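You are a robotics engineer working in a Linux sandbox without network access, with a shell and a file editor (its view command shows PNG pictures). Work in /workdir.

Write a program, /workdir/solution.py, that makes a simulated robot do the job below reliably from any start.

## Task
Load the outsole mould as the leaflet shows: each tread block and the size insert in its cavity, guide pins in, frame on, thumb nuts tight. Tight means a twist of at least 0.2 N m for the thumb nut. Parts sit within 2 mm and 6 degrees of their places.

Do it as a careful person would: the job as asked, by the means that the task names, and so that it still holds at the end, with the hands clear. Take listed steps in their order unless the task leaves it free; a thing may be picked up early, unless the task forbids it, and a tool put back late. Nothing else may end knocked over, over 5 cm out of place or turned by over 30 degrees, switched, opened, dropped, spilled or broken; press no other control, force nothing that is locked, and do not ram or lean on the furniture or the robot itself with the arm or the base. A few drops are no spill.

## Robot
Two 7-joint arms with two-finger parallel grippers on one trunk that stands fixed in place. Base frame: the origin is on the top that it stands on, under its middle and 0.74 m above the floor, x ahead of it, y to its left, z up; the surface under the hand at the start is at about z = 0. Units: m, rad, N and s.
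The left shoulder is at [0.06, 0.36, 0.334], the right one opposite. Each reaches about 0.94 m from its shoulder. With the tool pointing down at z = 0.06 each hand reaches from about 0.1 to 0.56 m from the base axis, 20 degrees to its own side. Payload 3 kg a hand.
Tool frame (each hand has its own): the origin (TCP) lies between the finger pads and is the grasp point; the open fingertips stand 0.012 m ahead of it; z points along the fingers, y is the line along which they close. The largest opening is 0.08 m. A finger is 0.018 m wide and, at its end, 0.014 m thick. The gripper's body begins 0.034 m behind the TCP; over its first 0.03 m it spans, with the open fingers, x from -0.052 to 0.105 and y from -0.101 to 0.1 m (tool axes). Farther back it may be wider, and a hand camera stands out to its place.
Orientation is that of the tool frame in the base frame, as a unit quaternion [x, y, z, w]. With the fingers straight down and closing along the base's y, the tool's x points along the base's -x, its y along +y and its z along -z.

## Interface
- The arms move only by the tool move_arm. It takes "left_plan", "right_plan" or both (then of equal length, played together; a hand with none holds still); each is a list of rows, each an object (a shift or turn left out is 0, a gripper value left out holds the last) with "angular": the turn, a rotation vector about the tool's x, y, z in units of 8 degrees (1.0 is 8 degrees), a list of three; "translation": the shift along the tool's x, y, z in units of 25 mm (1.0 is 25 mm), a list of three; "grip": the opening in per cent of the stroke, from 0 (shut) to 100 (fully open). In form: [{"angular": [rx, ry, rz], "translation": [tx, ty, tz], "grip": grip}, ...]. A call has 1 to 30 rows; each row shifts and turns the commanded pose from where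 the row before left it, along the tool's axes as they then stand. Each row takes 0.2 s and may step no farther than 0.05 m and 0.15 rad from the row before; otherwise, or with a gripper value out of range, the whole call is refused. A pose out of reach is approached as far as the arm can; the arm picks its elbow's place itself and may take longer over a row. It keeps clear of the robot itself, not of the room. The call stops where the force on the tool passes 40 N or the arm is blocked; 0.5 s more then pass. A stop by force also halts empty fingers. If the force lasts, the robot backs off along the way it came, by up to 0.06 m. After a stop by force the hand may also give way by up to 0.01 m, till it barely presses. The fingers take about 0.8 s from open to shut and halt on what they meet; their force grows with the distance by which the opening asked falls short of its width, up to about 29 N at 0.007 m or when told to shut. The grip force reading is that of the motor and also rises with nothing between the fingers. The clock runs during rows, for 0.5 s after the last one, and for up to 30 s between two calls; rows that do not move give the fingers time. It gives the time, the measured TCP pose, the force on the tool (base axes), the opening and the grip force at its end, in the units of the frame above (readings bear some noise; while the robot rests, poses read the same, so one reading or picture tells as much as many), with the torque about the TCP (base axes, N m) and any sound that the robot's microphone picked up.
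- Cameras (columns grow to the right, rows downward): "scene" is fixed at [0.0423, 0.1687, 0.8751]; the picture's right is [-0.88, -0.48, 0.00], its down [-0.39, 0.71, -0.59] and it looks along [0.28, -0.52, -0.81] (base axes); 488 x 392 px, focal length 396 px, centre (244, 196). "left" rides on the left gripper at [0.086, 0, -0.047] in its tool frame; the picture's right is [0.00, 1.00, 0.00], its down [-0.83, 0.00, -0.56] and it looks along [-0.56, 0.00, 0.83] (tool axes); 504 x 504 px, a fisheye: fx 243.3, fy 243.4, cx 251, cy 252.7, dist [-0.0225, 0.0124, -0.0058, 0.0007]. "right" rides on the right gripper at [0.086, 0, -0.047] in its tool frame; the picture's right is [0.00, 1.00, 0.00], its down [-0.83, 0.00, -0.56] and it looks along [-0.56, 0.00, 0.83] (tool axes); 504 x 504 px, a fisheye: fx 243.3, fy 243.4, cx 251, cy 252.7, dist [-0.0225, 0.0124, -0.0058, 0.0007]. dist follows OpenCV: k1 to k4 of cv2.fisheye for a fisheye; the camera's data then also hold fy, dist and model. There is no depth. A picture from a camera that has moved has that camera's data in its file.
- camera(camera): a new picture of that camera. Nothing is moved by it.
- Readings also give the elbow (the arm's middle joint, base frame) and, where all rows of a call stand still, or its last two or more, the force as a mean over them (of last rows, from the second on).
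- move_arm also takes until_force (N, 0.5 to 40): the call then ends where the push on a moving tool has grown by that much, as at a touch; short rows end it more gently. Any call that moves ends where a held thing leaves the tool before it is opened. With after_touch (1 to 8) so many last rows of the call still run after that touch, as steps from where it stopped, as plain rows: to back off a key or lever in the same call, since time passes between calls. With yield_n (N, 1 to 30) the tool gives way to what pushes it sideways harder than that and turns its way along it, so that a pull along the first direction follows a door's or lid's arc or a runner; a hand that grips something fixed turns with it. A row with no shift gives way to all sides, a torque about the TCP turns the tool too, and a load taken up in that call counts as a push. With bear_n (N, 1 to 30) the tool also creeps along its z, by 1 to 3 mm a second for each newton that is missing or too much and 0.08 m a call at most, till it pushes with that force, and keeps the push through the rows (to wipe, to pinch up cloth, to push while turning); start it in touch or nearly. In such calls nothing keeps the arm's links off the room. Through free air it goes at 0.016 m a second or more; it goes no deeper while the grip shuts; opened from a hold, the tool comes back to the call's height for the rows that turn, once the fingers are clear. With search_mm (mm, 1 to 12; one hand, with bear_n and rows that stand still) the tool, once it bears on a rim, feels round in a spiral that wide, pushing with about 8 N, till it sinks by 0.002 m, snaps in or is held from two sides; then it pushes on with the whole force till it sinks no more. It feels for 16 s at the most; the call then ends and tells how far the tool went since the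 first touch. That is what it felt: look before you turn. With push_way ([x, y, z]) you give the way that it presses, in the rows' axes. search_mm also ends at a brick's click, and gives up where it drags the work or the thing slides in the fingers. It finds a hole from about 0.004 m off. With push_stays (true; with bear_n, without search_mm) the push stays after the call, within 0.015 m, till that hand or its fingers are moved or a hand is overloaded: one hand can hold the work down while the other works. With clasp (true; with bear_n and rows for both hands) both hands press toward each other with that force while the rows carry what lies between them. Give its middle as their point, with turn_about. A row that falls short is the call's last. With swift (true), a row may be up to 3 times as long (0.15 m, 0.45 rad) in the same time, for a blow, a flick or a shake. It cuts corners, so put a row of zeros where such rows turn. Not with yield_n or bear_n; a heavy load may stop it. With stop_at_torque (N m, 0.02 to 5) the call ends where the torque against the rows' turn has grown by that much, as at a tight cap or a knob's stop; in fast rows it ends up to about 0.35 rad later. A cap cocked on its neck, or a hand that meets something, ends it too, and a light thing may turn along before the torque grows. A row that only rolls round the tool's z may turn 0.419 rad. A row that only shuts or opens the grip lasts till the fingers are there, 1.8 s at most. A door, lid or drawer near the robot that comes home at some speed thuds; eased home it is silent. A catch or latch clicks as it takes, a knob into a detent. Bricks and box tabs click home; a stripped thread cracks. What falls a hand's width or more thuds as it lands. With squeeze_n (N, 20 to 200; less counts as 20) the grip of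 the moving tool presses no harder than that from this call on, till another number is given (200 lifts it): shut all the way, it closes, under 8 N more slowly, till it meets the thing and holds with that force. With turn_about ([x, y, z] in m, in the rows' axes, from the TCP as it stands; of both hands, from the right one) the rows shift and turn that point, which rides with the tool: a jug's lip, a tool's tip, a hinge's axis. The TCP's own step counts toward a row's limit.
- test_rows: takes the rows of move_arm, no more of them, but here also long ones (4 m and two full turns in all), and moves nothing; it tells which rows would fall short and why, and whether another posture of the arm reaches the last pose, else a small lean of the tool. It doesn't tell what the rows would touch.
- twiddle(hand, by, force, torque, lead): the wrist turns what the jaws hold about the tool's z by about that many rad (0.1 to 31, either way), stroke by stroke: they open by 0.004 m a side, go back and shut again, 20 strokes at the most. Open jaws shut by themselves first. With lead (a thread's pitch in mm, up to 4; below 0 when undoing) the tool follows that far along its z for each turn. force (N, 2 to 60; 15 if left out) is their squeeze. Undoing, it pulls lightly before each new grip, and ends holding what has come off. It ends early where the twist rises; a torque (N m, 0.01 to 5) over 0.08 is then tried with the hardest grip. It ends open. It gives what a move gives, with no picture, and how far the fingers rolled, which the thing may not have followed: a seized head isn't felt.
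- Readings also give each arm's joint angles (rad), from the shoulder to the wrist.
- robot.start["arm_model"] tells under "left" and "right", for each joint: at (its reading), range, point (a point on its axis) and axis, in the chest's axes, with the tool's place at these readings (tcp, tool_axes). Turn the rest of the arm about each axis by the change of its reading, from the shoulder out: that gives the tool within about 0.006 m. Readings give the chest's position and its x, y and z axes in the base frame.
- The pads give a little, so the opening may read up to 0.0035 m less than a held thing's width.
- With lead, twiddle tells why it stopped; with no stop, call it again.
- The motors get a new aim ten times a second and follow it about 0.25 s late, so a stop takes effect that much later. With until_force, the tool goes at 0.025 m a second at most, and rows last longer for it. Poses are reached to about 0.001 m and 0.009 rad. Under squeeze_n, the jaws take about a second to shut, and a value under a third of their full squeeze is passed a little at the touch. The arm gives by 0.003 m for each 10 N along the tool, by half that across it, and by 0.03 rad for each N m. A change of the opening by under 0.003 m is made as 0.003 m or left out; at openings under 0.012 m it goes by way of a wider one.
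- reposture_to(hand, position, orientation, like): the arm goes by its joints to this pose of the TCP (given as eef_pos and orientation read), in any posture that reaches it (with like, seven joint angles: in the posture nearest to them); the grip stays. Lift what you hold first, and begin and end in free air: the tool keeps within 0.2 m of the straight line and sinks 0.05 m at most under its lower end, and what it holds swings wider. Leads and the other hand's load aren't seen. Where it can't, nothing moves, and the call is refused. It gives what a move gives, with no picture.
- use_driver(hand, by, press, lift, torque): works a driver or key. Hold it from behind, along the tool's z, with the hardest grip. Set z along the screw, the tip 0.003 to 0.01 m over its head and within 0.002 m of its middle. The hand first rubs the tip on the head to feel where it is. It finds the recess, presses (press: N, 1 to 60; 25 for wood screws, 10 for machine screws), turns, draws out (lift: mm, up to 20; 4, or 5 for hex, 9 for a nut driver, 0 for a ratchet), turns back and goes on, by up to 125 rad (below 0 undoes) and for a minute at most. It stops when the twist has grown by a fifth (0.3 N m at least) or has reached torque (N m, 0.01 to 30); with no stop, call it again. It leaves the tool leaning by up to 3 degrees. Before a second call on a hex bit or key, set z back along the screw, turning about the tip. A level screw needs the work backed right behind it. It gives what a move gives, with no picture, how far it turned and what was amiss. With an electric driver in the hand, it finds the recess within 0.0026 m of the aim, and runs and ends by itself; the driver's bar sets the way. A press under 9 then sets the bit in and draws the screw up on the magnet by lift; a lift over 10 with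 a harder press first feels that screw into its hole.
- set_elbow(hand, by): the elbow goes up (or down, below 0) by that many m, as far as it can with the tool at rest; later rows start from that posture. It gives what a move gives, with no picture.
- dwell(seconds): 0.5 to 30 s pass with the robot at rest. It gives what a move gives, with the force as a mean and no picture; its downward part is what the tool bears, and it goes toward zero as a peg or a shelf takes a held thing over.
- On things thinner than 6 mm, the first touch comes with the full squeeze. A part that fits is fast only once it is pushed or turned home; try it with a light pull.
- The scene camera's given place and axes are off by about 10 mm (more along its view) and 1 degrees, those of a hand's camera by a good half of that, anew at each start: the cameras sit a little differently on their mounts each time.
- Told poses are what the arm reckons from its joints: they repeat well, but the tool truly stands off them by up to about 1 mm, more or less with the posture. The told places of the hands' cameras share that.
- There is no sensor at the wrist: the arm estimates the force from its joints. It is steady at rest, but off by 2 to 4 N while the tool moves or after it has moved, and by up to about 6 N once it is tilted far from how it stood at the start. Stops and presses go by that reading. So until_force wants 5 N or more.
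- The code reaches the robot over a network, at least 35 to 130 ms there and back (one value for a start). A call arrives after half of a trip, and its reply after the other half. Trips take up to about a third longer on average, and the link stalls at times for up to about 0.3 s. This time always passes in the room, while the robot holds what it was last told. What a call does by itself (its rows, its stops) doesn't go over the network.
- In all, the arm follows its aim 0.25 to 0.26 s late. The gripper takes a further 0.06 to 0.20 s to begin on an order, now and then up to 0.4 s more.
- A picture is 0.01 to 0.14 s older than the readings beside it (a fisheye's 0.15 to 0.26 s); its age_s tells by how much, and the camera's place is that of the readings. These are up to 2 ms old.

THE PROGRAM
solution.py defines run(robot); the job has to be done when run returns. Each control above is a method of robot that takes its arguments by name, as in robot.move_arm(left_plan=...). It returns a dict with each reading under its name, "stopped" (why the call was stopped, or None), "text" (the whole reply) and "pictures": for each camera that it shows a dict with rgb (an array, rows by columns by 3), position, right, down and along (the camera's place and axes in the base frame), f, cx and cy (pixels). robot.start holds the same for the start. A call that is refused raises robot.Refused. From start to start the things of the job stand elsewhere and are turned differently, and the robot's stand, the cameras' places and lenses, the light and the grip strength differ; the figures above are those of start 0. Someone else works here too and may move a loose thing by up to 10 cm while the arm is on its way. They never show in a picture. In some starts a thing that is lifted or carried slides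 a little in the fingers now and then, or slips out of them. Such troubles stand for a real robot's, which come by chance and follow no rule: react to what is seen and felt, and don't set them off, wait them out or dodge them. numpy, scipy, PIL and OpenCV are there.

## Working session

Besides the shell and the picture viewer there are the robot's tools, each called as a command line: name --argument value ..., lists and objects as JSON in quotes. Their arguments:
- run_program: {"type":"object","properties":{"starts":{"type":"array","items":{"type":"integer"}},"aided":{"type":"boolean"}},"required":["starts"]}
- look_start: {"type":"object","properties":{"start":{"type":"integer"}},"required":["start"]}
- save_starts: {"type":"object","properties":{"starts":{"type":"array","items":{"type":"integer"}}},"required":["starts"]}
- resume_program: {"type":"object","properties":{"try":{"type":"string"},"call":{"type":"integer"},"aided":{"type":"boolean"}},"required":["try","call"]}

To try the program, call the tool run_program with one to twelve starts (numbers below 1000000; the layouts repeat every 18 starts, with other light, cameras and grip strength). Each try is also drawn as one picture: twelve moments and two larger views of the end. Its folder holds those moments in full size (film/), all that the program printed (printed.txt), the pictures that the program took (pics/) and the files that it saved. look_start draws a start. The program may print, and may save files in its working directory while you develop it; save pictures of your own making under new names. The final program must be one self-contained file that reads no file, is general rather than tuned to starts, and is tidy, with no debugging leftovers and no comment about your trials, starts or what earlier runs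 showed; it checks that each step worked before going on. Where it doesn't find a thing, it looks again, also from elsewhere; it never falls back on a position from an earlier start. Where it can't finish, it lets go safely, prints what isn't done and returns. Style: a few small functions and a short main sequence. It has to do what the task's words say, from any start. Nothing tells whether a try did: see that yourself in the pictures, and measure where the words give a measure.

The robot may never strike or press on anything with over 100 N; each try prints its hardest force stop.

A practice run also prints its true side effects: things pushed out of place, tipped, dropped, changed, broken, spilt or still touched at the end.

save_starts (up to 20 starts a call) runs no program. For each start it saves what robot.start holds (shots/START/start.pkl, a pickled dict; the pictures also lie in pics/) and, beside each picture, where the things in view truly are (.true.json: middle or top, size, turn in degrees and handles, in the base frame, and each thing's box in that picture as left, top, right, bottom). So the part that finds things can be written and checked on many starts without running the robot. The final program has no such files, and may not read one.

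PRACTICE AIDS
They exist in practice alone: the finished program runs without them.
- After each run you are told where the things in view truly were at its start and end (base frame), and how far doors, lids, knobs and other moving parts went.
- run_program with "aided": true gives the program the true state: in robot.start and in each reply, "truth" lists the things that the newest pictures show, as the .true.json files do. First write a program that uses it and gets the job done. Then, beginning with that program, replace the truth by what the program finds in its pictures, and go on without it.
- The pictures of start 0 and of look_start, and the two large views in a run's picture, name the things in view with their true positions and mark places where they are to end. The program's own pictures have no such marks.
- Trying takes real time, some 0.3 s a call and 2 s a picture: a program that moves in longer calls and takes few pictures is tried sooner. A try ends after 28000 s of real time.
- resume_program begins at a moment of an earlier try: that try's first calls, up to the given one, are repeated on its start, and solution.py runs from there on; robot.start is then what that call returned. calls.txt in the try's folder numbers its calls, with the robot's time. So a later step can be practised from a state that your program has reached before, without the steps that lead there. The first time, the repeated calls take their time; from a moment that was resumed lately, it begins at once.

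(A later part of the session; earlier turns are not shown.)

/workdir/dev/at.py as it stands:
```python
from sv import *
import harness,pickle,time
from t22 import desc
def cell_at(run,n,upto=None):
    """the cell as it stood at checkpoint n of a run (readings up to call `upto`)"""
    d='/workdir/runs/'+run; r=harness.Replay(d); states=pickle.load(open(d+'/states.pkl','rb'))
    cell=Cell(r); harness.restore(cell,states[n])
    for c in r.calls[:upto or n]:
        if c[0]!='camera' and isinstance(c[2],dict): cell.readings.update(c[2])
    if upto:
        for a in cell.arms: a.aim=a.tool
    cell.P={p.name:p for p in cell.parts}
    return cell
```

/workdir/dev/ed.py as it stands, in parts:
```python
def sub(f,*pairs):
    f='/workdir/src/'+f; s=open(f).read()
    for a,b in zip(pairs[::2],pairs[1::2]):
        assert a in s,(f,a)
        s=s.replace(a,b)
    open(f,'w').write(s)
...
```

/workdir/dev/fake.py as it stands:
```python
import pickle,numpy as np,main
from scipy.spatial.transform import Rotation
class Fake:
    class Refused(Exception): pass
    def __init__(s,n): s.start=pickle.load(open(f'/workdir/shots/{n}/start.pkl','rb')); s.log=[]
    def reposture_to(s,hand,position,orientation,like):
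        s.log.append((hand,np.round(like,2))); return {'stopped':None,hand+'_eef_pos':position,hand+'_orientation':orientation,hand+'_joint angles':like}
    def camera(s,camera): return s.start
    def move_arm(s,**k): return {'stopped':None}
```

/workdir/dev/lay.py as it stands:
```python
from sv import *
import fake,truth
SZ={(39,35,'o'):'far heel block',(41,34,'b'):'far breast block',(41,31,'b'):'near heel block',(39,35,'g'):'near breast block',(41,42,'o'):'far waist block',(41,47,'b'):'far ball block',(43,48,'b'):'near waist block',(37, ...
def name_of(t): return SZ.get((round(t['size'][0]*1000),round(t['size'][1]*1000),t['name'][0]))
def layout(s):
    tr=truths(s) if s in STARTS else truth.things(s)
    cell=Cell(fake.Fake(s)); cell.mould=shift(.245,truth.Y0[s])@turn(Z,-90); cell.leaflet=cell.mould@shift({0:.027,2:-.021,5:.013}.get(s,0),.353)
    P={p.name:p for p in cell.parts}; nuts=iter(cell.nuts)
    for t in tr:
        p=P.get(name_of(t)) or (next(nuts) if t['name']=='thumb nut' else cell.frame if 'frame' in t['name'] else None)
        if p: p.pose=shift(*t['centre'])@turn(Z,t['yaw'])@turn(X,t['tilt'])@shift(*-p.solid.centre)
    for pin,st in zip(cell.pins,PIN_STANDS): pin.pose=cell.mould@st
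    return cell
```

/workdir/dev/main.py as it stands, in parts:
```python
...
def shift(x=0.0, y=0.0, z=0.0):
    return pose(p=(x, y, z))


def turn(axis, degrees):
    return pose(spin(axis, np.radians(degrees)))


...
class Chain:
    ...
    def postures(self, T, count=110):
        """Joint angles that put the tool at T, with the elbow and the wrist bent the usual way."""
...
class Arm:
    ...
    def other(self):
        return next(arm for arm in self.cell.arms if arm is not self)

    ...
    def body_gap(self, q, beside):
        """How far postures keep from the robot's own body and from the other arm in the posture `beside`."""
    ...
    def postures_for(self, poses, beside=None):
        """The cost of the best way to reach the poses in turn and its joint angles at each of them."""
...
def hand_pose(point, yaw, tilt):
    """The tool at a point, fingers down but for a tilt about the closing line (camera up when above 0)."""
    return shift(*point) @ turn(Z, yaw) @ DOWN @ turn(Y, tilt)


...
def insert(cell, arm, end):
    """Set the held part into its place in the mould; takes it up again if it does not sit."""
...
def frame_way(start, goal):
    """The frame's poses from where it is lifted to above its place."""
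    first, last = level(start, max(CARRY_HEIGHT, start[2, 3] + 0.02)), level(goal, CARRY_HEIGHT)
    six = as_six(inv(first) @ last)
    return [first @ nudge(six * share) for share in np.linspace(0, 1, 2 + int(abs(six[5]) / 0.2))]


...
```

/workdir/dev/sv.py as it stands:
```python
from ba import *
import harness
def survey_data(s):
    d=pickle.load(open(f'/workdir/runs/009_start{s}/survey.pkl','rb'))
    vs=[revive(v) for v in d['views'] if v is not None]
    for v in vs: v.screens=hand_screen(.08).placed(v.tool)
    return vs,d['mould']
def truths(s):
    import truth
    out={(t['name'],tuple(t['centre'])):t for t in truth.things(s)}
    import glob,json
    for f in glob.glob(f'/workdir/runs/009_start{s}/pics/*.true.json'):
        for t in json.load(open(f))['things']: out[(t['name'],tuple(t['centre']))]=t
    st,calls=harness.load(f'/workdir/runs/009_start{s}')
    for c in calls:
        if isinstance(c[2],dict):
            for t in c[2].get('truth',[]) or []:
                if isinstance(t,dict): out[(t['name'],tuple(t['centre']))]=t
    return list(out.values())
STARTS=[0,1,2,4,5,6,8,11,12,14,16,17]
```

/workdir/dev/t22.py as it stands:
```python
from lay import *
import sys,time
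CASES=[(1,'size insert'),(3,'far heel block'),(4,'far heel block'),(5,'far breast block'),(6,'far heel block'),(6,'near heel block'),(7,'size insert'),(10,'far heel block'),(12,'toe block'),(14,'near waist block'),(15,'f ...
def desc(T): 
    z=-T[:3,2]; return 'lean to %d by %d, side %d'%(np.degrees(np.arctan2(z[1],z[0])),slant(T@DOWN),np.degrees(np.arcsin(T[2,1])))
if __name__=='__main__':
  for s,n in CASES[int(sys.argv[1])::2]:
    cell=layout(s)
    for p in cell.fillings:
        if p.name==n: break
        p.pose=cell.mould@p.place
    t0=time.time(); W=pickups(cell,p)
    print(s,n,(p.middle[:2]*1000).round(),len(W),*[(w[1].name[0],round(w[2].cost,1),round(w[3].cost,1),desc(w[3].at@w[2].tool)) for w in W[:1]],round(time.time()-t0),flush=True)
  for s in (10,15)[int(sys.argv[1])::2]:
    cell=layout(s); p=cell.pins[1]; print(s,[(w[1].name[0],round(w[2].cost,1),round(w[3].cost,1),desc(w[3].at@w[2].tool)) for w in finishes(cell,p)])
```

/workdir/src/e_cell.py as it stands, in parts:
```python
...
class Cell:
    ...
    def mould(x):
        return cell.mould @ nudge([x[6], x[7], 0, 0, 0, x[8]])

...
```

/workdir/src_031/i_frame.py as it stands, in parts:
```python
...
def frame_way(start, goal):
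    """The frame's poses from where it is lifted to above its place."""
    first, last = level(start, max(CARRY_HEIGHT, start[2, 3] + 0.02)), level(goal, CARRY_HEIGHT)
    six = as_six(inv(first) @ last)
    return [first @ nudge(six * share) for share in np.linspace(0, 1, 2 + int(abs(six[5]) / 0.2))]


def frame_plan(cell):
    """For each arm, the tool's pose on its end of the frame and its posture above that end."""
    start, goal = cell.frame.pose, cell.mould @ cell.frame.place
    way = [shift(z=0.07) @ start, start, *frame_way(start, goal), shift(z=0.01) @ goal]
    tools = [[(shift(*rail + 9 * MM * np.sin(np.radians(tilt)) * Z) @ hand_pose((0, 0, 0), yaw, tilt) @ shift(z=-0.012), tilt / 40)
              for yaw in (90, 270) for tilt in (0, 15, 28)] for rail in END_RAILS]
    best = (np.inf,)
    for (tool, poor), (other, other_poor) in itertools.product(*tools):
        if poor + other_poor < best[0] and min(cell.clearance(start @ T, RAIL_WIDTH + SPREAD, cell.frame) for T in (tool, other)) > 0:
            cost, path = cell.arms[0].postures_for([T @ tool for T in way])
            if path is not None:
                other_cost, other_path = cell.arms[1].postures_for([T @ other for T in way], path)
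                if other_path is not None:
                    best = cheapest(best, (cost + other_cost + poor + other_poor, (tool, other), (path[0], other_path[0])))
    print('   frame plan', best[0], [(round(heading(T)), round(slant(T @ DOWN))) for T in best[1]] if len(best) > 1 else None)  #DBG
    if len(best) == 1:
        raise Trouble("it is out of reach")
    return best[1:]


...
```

```bash
cd /workdir && cat > dev/f2.py <<'E'
from at import *
from lay import layout
cells=[('run48',cell_at('031_start48',503))]+[(s,layout(s)) for s in (12,10,15,4,0,3)]
for s,cell in cells:
    for p in cell.fillings+cell.pins: p.pose,p.done=cell.mould@p.place,True
    goal=cell.mould@cell.frame.place; start=cell.frame.pose
    print('layout',s,goal[:2,3].round(3))
    arm,rail=cell.arms[1],END_RAILS[1]
    way = [shift(z=0.07) @ start, start, *frame_way(start, goal), shift(z=0.01) @ goal]
    left=cell.arms[0].postures_for([T@shift(*END_RAILS[0])@hand_pose((0,0,0),90,0)@shift(z=-.012) for T in way])[1]
    for tilt in (16,20,24,28,32,36,40):
        tool=shift(*rail + 9 * MM * np.sin(np.radians(abs(tilt))) * Z) @ hand_pose((0, 0, 0), 90, tilt) @ shift(z=-0.012)
        row=[]
        for T,ql in zip(way,left):
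            q=arm.chain.postures(T@tool)
            row.append('%3d:%5.1f/%5.1f'%(len(q),arm.body_gap(q,arm.other.rest).max()*1000,arm.body_gap(q,ql).max()*1000) if len(q) else '  0:-----------')
        print('  ',tilt,*row,'%.1f %.1f'%(arm.postures_for([T@tool for T in way])[0],arm.postures_for([T@tool for T in way],left)[0]))
E
cd dev && OMP_NUM_THREADS=1 python f2.py
```

```text
layout run48 [ 0.24 -0.3 ]
   16  57: 85.7/ 38.9  37: 89.0/ 38.9  50: 86.2/ 38.9   2: 11.4/-102.3  10: 22.3/  5.4 1.6 inf
   20  55: 91.0/ 40.0  36: 92.6/ 40.0  50: 91.5/ 40.0  18: 25.9/-37.3  28: 31.8/ 19.1 1.1 inf
   24  55: 95.4/ 41.3  40: 98.1/ 41.3  50: 95.9/ 41.3  38: 36.0/ 13.6  48: 38.8/ 26.5 0.9 inf
   28  53: 99.8/ 42.8  40:102.4/ 42.8  49:100.3/ 42.8  65: 46.6/ 34.7  60: 46.1/ 37.0 0.8 inf
   32  53:105.2/ 44.4  40:106.7/ 44.4  49:104.6/ 44.4  70: 51.9/ 40.2  57: 52.5/ 43.7 0.7 0.7
   36  53:109.2/ 46.2  41:110.9/ 46.2  47:108.8/ 46.2  76: 57.0/ 45.3  53: 59.3/ 46.2 inf inf
   40  51:113.2/ 48.0  41:114.9/ 48.0  49:113.7/ 48.1  71: 62.0/ 48.0  51: 65.0/ 48.0 inf inf
layout 12 [ 0.24 -0.3 ]
   16  57: 85.6/ 38.9  37: 88.9/ 38.9  50: 86.2/ 38.9   2: 11.3/-102.5  10: 22.1/  4.6 1.6 inf
   20  55: 90.7/ 40.0  38: 93.5/ 40.0  50: 91.2/ 40.0  18: 25.8/-37.5  28: 31.6/ 18.6 1.1 inf
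   24  55: 95.2/ 41.4  40: 97.9/ 41.3  49: 95.6/ 41.4  38: 35.9/ 13.6  48: 38.6/ 26.3 0.9 inf
   28  53: 99.6/ 42.8  40:102.2/ 42.8  49:100.0/ 42.8  65: 46.5/ 34.5  60: 45.8/ 36.8 0.8 inf
   32  53:104.9/ 44.5  40:106.5/ 44.4  49:104.4/ 44.5  70: 51.8/ 40.1  57: 52.3/ 43.7 0.7 0.7
   36  53:109.0/ 46.2  41:110.7/ 46.2  49:109.5/ 46.2  76: 56.9/ 45.2  53: 59.1/ 46.2 inf inf
   40  51:113.0/ 48.1  41:114.8/ 48.1  47:113.5/ 48.1  71: 61.9/ 48.1  51: 64.9/ 48.1 inf inf
layout 10 [ 0.24 -0.25]
   16  62: 78.1/ 38.9  37: 82.8/ 38.9  52: 79.9/ 38.9   0:-----------   0:----------- inf inf
   20  61: 84.1/ 40.0  38: 88.0/ 40.0  52: 84.0/ 40.0   8:-14.1/-70.3  14: 12.3/  6.1 inf inf
   24  59: 90.7/ 41.4  39: 92.6/ 41.3  53: 91.3/ 41.4  26: 21.6/  0.0  34: 20.3/ 20.0 1.1 inf
   28  57: 95.3/ 42.8  40: 97.1/ 42.8  52: 95.8/ 42.8  51: 29.3/ 18.4  63: 27.5/ 27.5 0.9 1.0
   32  55: 99.7/ 44.5  40:101.6/ 44.5  51:100.2/ 44.5  70: 37.2/ 36.3  57: 34.7/ 34.7 0.6 0.6
   36  54:104.0/ 46.2  40:106.0/ 46.2  50:104.5/ 46.2  75: 44.8/ 42.3  54: 42.3/ 42.3 0.8 0.8
   40  52:108.1/ 48.1  40:110.2/ 48.1  50:108.7/ 48.1  75: 52.0/ 48.0  53: 50.0/ 48.1 inf inf
layout 15 [ 0.24 -0.2 ]
   16  61: 79.7/ 38.9  37: 84.1/ 38.9  51: 80.2/ 38.9   0:-----------   0:----------- inf inf
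   20  59: 86.4/ 40.0  39: 89.6/ 40.0  51: 86.9/ 40.0   8:-30.1/-30.1  14: 10.3/ 10.3 inf inf
   24  59: 92.2/ 41.3  39: 94.2/ 41.3  51: 91.6/ 41.3  26: 16.3/ 11.7  34: 18.4/ 18.4 1.1 inf
   28  57: 96.8/ 42.8  39: 98.8/ 42.8  49: 96.2/ 42.8  50: 27.4/ 21.2  62: 25.5/ 25.5 1.0 inf
   32  55:101.2/ 44.4  43:103.2/ 44.4  49:100.7/ 44.4  70: 35.4/ 35.4  57: 32.9/ 32.9 0.8 0.8
   36  55:105.4/ 46.2  43:107.6/ 46.2  49:105.0/ 46.2  75: 43.1/ 43.1  57: 40.5/ 40.5 inf inf
   40  54:109.5/ 48.0  43:111.8/ 48.0  47:109.2/ 48.0  75: 50.4/ 48.1  53: 48.4/ 48.0 inf inf
layout 4 [ 0.24 -0.15]
   16  60: 82.5/ 38.9  37: 87.9/ 38.9  49: 82.9/ 38.9   0:-----------   6: 15.4/ 14.6 inf inf
   20  56: 89.3/ 40.0  39: 92.5/ 40.0  50: 89.9/ 40.0  16: 11.0/ 11.0  24: 23.7/ 21.5 inf inf
   24  54: 94.0/ 41.3  39: 97.1/ 41.3  50: 94.5/ 41.3  34: 24.0/ 20.6  43: 32.7/ 30.0 inf inf
   28  54: 98.5/ 42.8  38:100.5/ 42.8  49: 99.1/ 42.8  64: 36.9/ 33.6  61: 39.9/ 39.9 0.7 0.7
   32  52:102.9/ 44.4  38:105.0/ 44.4  48:103.5/ 44.4  71: 46.2/ 42.2  56: 46.6/ 44.4 0.7 0.7
   36  50:107.1/ 46.2  38:109.3/ 46.2  48:107.7/ 46.2  75: 52.5/ 46.2  53: 53.6/ 46.2 inf inf
   40  52:111.1/ 48.0  40:113.4/ 48.0  47:111.8/ 48.0  73: 57.5/ 48.0  52: 60.9/ 48.0 inf inf
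layout 0 [ 0.24 -0.35]
   16  55: 90.0/ 38.9  35: 91.5/ 38.8  46: 89.7/ 38.9  20: 27.6/  5.0  31: 39.2/ 28.7 1.0 1.2
   20  54: 94.3/ 40.0  36: 95.8/ 40.0  49: 94.7/ 40.0  40: 42.4/ 24.4  54: 46.4/ 33.3 0.9 1.0
   24  53: 98.5/ 41.3  37:100.3/ 41.3  47: 98.9/ 41.3  65: 48.5/ 35.8  58: 51.5/ 37.5 0.8 1.0
   28  52:102.8/ 42.8  40:105.2/ 42.8  46:103.1/ 42.8  70: 53.7/ 40.8  53: 55.2/ 42.8 0.8 0.9
   32  51:107.9/ 44.4  39:109.3/ 44.4  46:107.2/ 44.4  74: 58.7/ 44.2  51: 60.3/ 44.4 0.8 0.8
   36  50:111.8/ 46.2  39:113.3/ 46.2  48:112.2/ 46.2  72: 63.5/ 46.2  51: 65.2/ 46.2 inf inf
   40  49:115.6/ 48.0  38:117.2/ 48.0  47:116.1/ 48.0  68: 67.0/ 48.0  48: 70.1/ 47.5 inf inf
layout 3 [ 0.24 -0.05]
   16  54: 91.0/ 38.9  36: 93.2/ 38.9  48: 91.6/ 38.9  45: 40.0/ 38.9  46: 45.3/ 38.9 0.7 0.8
   20  53: 95.4/ 40.1  37: 97.6/ 40.0  46: 94.9/ 40.1  63: 45.6/ 40.1  49: 49.0/ 40.0 0.6 0.6
   24  51: 98.6/ 41.4  37:100.8/ 41.3  46: 99.2/ 41.4  68: 49.7/ 41.4  49: 52.9/ 41.4 0.9 0.9
   28  49:102.8/ 42.9  38:105.1/ 42.8  47:103.5/ 42.9  74: 53.9/ 42.9  48: 56.9/ 42.8 0.7 0.7
   32  50:106.9/ 44.5  38:109.2/ 44.4  48:107.6/ 44.5  68: 58.2/ 44.5  48: 61.1/ 44.5 0.6 0.6
   36  50:110.8/ 46.2  37:112.3/ 46.2  46:110.6/ 46.2  67: 62.6/ 46.3  47: 65.4/ 46.2 inf inf
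   40  47:113.7/ 48.1  37:116.2/ 48.1  45:114.4/ 48.1  65: 67.0/ 48.1  45: 69.8/ 48.1 inf inf
```

```bash
cd /workdir && python - <<'E'
import sys; sys.path.insert(0,'dev')
from ed import *
sub('i_frame.py','2 + int(abs(six[5]) / 0.2))]','2 + int(max(abs(six[5]) / 0.2, np.linalg.norm(six[:3]) / 0.05)))]',
 'tilt / 40)\n              for yaw in (90, 270) for tilt in (0, 15, 28)]','tilt / 80)\n              for yaw in (90, 270) for tilt in (0, 15, 27, 34, 42)]')
E
./build.sh; cat > dev/f3.py <<'E'
from at import *
from lay import layout
import time
rng=np.random.default_rng(1)
for s in (12,10,15,4,0,3):
    cell=layout(s)
    for p in cell.fillings+cell.pins: p.pose,p.done=cell.mould@p.place,True
    for n in cell.nuts: n.pose=None
    P0=cell.frame.pose; print('layout',s)
    for d in ((0,0,0),(0,.03,0),(.08,0,0),(-.08,0,0),(.05,0,10),(-.05,-.01,-10)):
        cell.frame.pose=P0@shift(d[0],d[1])@turn(Z,d[2]); t=time.time()
        try: frame_plan(cell)
        except Trouble: pass
    print(round(time.time()-t,1),'s')
E
cd dev && OMP_NUM_THREADS=1 python f3.py
```

```text
layout 12
   frame plan 1.4962019566895886 [(-90, 0), (-90, 27)]
   frame plan inf None
   frame plan 1.425815405869336 [(-90, 0), (-90, 27)]
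   frame plan 1.484659181376116 [(-90, 0), (-90, 27)]
   frame plan inf None
   frame plan 1.3489232515172591 [(-90, 0), (-90, 34)]
0.9 s
layout 10
   frame plan 1.4107441894151196 [(-90, 0), (-90, 34)]
   frame plan 1.7994266868802526 [(-90, 0), (-90, 27)]
   frame plan 1.5018538921347147 [(-90, 0), (-90, 34)]
   frame plan 1.474104323322151 [(-90, 0), (-90, 34)]
   frame plan inf None
   frame plan 1.3647106155797446 [(-90, 0), (-90, 42)]
1.1 s
layout 15
   frame plan 1.4974692885478043 [(-90, 0), (-90, 34)]
   frame plan inf None
   frame plan 1.42790531813055 [(-90, 0), (-90, 34)]
   frame plan 1.490893407627781 [(-90, 0), (-90, 34)]
   frame plan inf None
   frame plan 1.4710792526301166 [(-90, 0), (-90, 42)]
0.8 s
layout 4
   frame plan 1.5109489489145331 [(-90, 0), (-90, 27)]
   frame plan inf None
   frame plan 1.5005246798200185 [(-90, 0), (-90, 27)]
   frame plan 1.5013191746293497 [(-90, 0), (-90, 27)]
   frame plan inf None
   frame plan 1.3745476046652554 [(-90, 0), (-90, 34)]
0.8 s
layout 0
   frame plan 1.347113805675542 [(-90, 0), (-90, 27)]
   frame plan inf None
   frame plan 1.451754834339543 [(-90, 0), (-90, 27)]
   frame plan 1.3767332778354184 [(-90, 0), (-90, 27)]
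   frame plan inf None
   frame plan 1.329196646644105 [(-90, 0), (-90, 34)]
0.6 s
layout 3
   frame plan 1.5005079860908201 [(-90, 0), (-90, 34)]
   frame plan 1.7374161473501233 [(-90, 0), (-90, 15)]
   frame plan 1.4776082145815346 [(-90, 0), (-90, 34)]
   frame plan 1.6711270273854444 [(-90, 0), (-90, 27)]
   frame plan inf None
   frame plan 1.4443285795683383 [(-90, 0), (-90, 34)]
0.7 s
```

```bash
cd /workdir && cat dev/nut_tail.py; cat dev/harness.py | head -80
```

```text
def nut_truth(cell, arm, goal):
    arm.look(); t=[t for t in REC.truth if isinstance(t,dict) and 'nut' in t['name'] and np.linalg.norm(np.array(t['centre'][:2])-goal[:2,3])<.01]
    return (t[0]['yaw'], t[0]['centre'][2]) if t else None
def screw_on(cell, arm, end):
    part, hold, _ = arm.load
    goal = line_up(cell, arm, end)
    sweep=end.sweep//45*45
    start_thread(arm, goal, sweep)
    part.pose, part.stuck = end.at, True
    angle, turned = sweep, 0
    now=lambda: (30 - heading(inv(goal) @ arm.tool @ inv(hold.tool))) % 360 - 30
    while turned<2750:
        turned += angle
        height = max(THREAD - 1.5 * MM - PITCH * turned / 360, 0)
        arm.grip(hold.width + SPREAD)
        stroke(arm, goal, hold.tool, angle, 0, height)
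        arm.grip(0); g0=arm.gap
        if turned>1950:
            a=nut_truth(cell,arm,goal)
        s=stroke(arm, goal, hold.tool, 0, sweep, height, stop_at_torque=TIGHT); angle=now()
        if turned>1950:
            b=nut_truth(cell,arm,goal); print(f'   stroke {turned:.0f} +{angle:.0f}', s, round(g0*1000,1), round(arm.gap * 1000, 1), arm.reading('grasp_force'), a, b, arm.reading('ft_torque'))
            if s and a and b and abs((a[0]-b[0]+180)%360-180)<6: break
    for rep in range(2):
      for sign in (1,):
        R=[]
        for closed in (0,1):
            arm.grip(hold.width + SPREAD); stroke(arm, goal, hold.tool, angle, 0, 0)
            if closed: arm.grip(0)
            r=[]
            for a in range(0,48,4):
                arm.move(goal @ turn(Z,-a-4) @ hold.tool, rest=1); r.append((arm.reading('ft_torque')[2],arm.gap*1000))
            angle=48; R.append(np.array(r))
        print('   open ',R[0][:,0],'\n   shut ',R[1][:,0],'\n   diff ',R[1][:,0]-R[0][:,0],'\n   gap  ',R[1][:,1],nut_truth(cell,arm,goal))
    for tq,step in ((0.3,4),(0.3,15),(0.4,4),(0.5,4),(0.22,4)):
      for closed in (0,1):
        arm.grip(hold.width + SPREAD); stroke(arm, goal, hold.tool, angle, 0, 0)
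        if closed: arm.grip(0)
        s=arm.move(*(goal @ turn(Z, -a) @ hold.tool for a in np.arange(step,46,step)), rest=2, stop_at_torque=tq); angle=now()
        print('   test',tq,step,closed,s,round(angle),round(arm.gap*1000,1),arm.reading('ft_torque'),nut_truth(cell,arm,goal) if closed else '')
    arm.grip(hold.width + SPREAD); stroke(arm, goal, hold.tool, angle, 0, 0)
    part.done=True
def run(robot):
    cell = Cell(robot)
    find_mould(cell)
    for arm in cell.arms[::-1]:
        calibrate(cell, arm)
    survey(cell)
    load(cell, cell.frame)
    load(cell, cell.nuts[1])
    stand_clear(cell)
import pickle,time,shutil,traceback,sys
import numpy as np
class Rec:
    def __init__(s,robot):
        s._r=robot; s.start=robot.start; s.Refused=robot.Refused; s._f=open('calls.pkl','wb'); pickle.dump(robot.start,s._f); s.n=0; s.real=0; s.states={}; s.dir='.'; s.truth=robot.start.get('truth'); s.clock=0
    def __getattr__(s,name):
        def f(**kw):
            t=time.time(); s.n+=1
            try: o=getattr(s._r,name)(**kw)
            except s.Refused as e:
                pickle.dump((name,kw,str(e)),s._f); print('   REFUSED',s.n,name,e); raise
            finally: s.real+=time.time()-t
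            pickle.dump((name,kw,dict(o)),s._f); s._f.flush()
            if 'truth' in o: s.truth=o['truth']
            s.clock=o.get('clock',s.clock)
            return o
        return f
def state_of(cell):
    return dict(overview=[(v.again.func.__self__.name,v.again.args[0],v.n) for v in cell.overview],mould=cell.mould,leaflet=cell.leaflet,active=cell.active.name,parts={p.name:{k:v for k,v in vars(p).items() if k in('pose','done','last')} for p in cell.parts},
                arms={a.name:dict(mount=a.mount,aim=a.aim) for a in cell.arms})
def restore(cell,s):
    cell.mould,cell.leaflet=s['mould'],s['leaflet']
    for p in cell.parts: vars(p).update(s['parts'][p.name])
    for a in cell.arms:
        vars(a).update(s['arms'][a.name])
        if a.name==s['active']: cell.active=a
def restore_overview(cell,s,calls,main):
    import functools
    for name,q,n in s.get('overview',[]):
        arm=cell.arms[name=='right']; v=main.View(calls[n-1][2]['pictures'][name],arm.mount); v.n=n; v.again=functools.partial(arm.look_from,q); cell.overview.append(v)
def checkpoint(rec,cell):
    rec.states[rec.n]=state_of(cell); pickle.dump(rec.states,open(rec.dir+'/states.pkl','wb'))
def resumed(robot,r,main):
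    d,n=open('/workdir/dev/resume.txt').read().split()[:2]; n=int(n); d='/workdir/runs/'+d
    st,calls=load(d); now=dict(robot.start); r.start=st; r._f.seek(0); r._f.truncate(); pickle.dump(st,r._f)
    for c in calls[:n]: pickle.dump(c,r._f)
    r.n=n; cell=main.Cell(r)
    for c in calls[:n]:
        if c[0]!='camera' and isinstance(c[2],dict): cell.readings.update(c[2])
    cell.readings.update(now); old=pickle.load(open(d+'/states.pkl','rb')); r.states={k:v for k,v in old.items() if k<=n}; restore(cell,old[n]); restore_overview(cell,old[n],calls,main); main.carry_on(cell)
def run(robot):
    shutil.copy('/workdir/dev/main.py','main_used.py')
    import main
    np.set_printoptions(precision=2,suppress=True,linewidth=200)
    r=Rec(robot); t=time.time(); main.REC=r
    out=sys.stdout; sys.stdout=open('log.txt','w',buffering=1)
    try: main.run(r) if robot.start.get('clock',1)==0 else resumed(robot,r,main)
    except Exception: traceback.print_exc(file=sys.stdout)
    finally:
        sys.stdout.close(); sys.stdout=out
        print(''.join(open('log.txt').readlines()[-2:])[-300:],'real %.0f s, in calls %.0f s'%(time.time()-t,r.real))
class Refused(Exception): pass
class Done(BaseException): pass
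def load(d):
    f=open(d+'/calls.pkl','rb'); start=pickle.load(f); calls=[]
    while True:
        try: calls.append(pickle.load(f))
        except Exception: return start,calls
class Replay:
    Refused=Refused
    def __init__(s,d,upto=10**9): s.start,s.calls=load(d); s.n=0; s.states={}; s.dir=d; s.upto=upto; s.truth=s.start.get('truth'); s.clock=0
    def __getattr__(s,name):
        def f(**kw):
            if s.n>=min(len(s.calls),s.upto): raise Done()
            nm,k,o=s.calls[s.n]; s.n+=1
            if nm!=name: print('replay diverged at',s.n,nm,name); raise Done()
            if isinstance(o,str): raise Refused(o)
            s.truth=o.get('truth',s.truth); s.clock=o.get('clock',s.clock); return o
        return f
```

```bash
cd /workdir && wc -l src/*.py && ls runs | tail -20
```

```text
  182 src/a_geometry.py
  105 src/b_parts.py
  270 src/c_vision.py
  368 src/d_arms.py
  191 src/e_cell.py
  186 src/f_search.py
  219 src/g_handling.py
  220 src/h_moves.py
  112 src/i_frame.py
   14 src/y_debug.py
  106 src/z_main.py
 1973 total
026_start3
026_start5
026_start6
027_start12
028_start20
028_start25
028_start27
028_start31
028_start34
028_start35
029_start52
029_start53
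030_start3
030_start53
031_start36
031_start44
031_start47
031_start48
031_start50
031_start51
```

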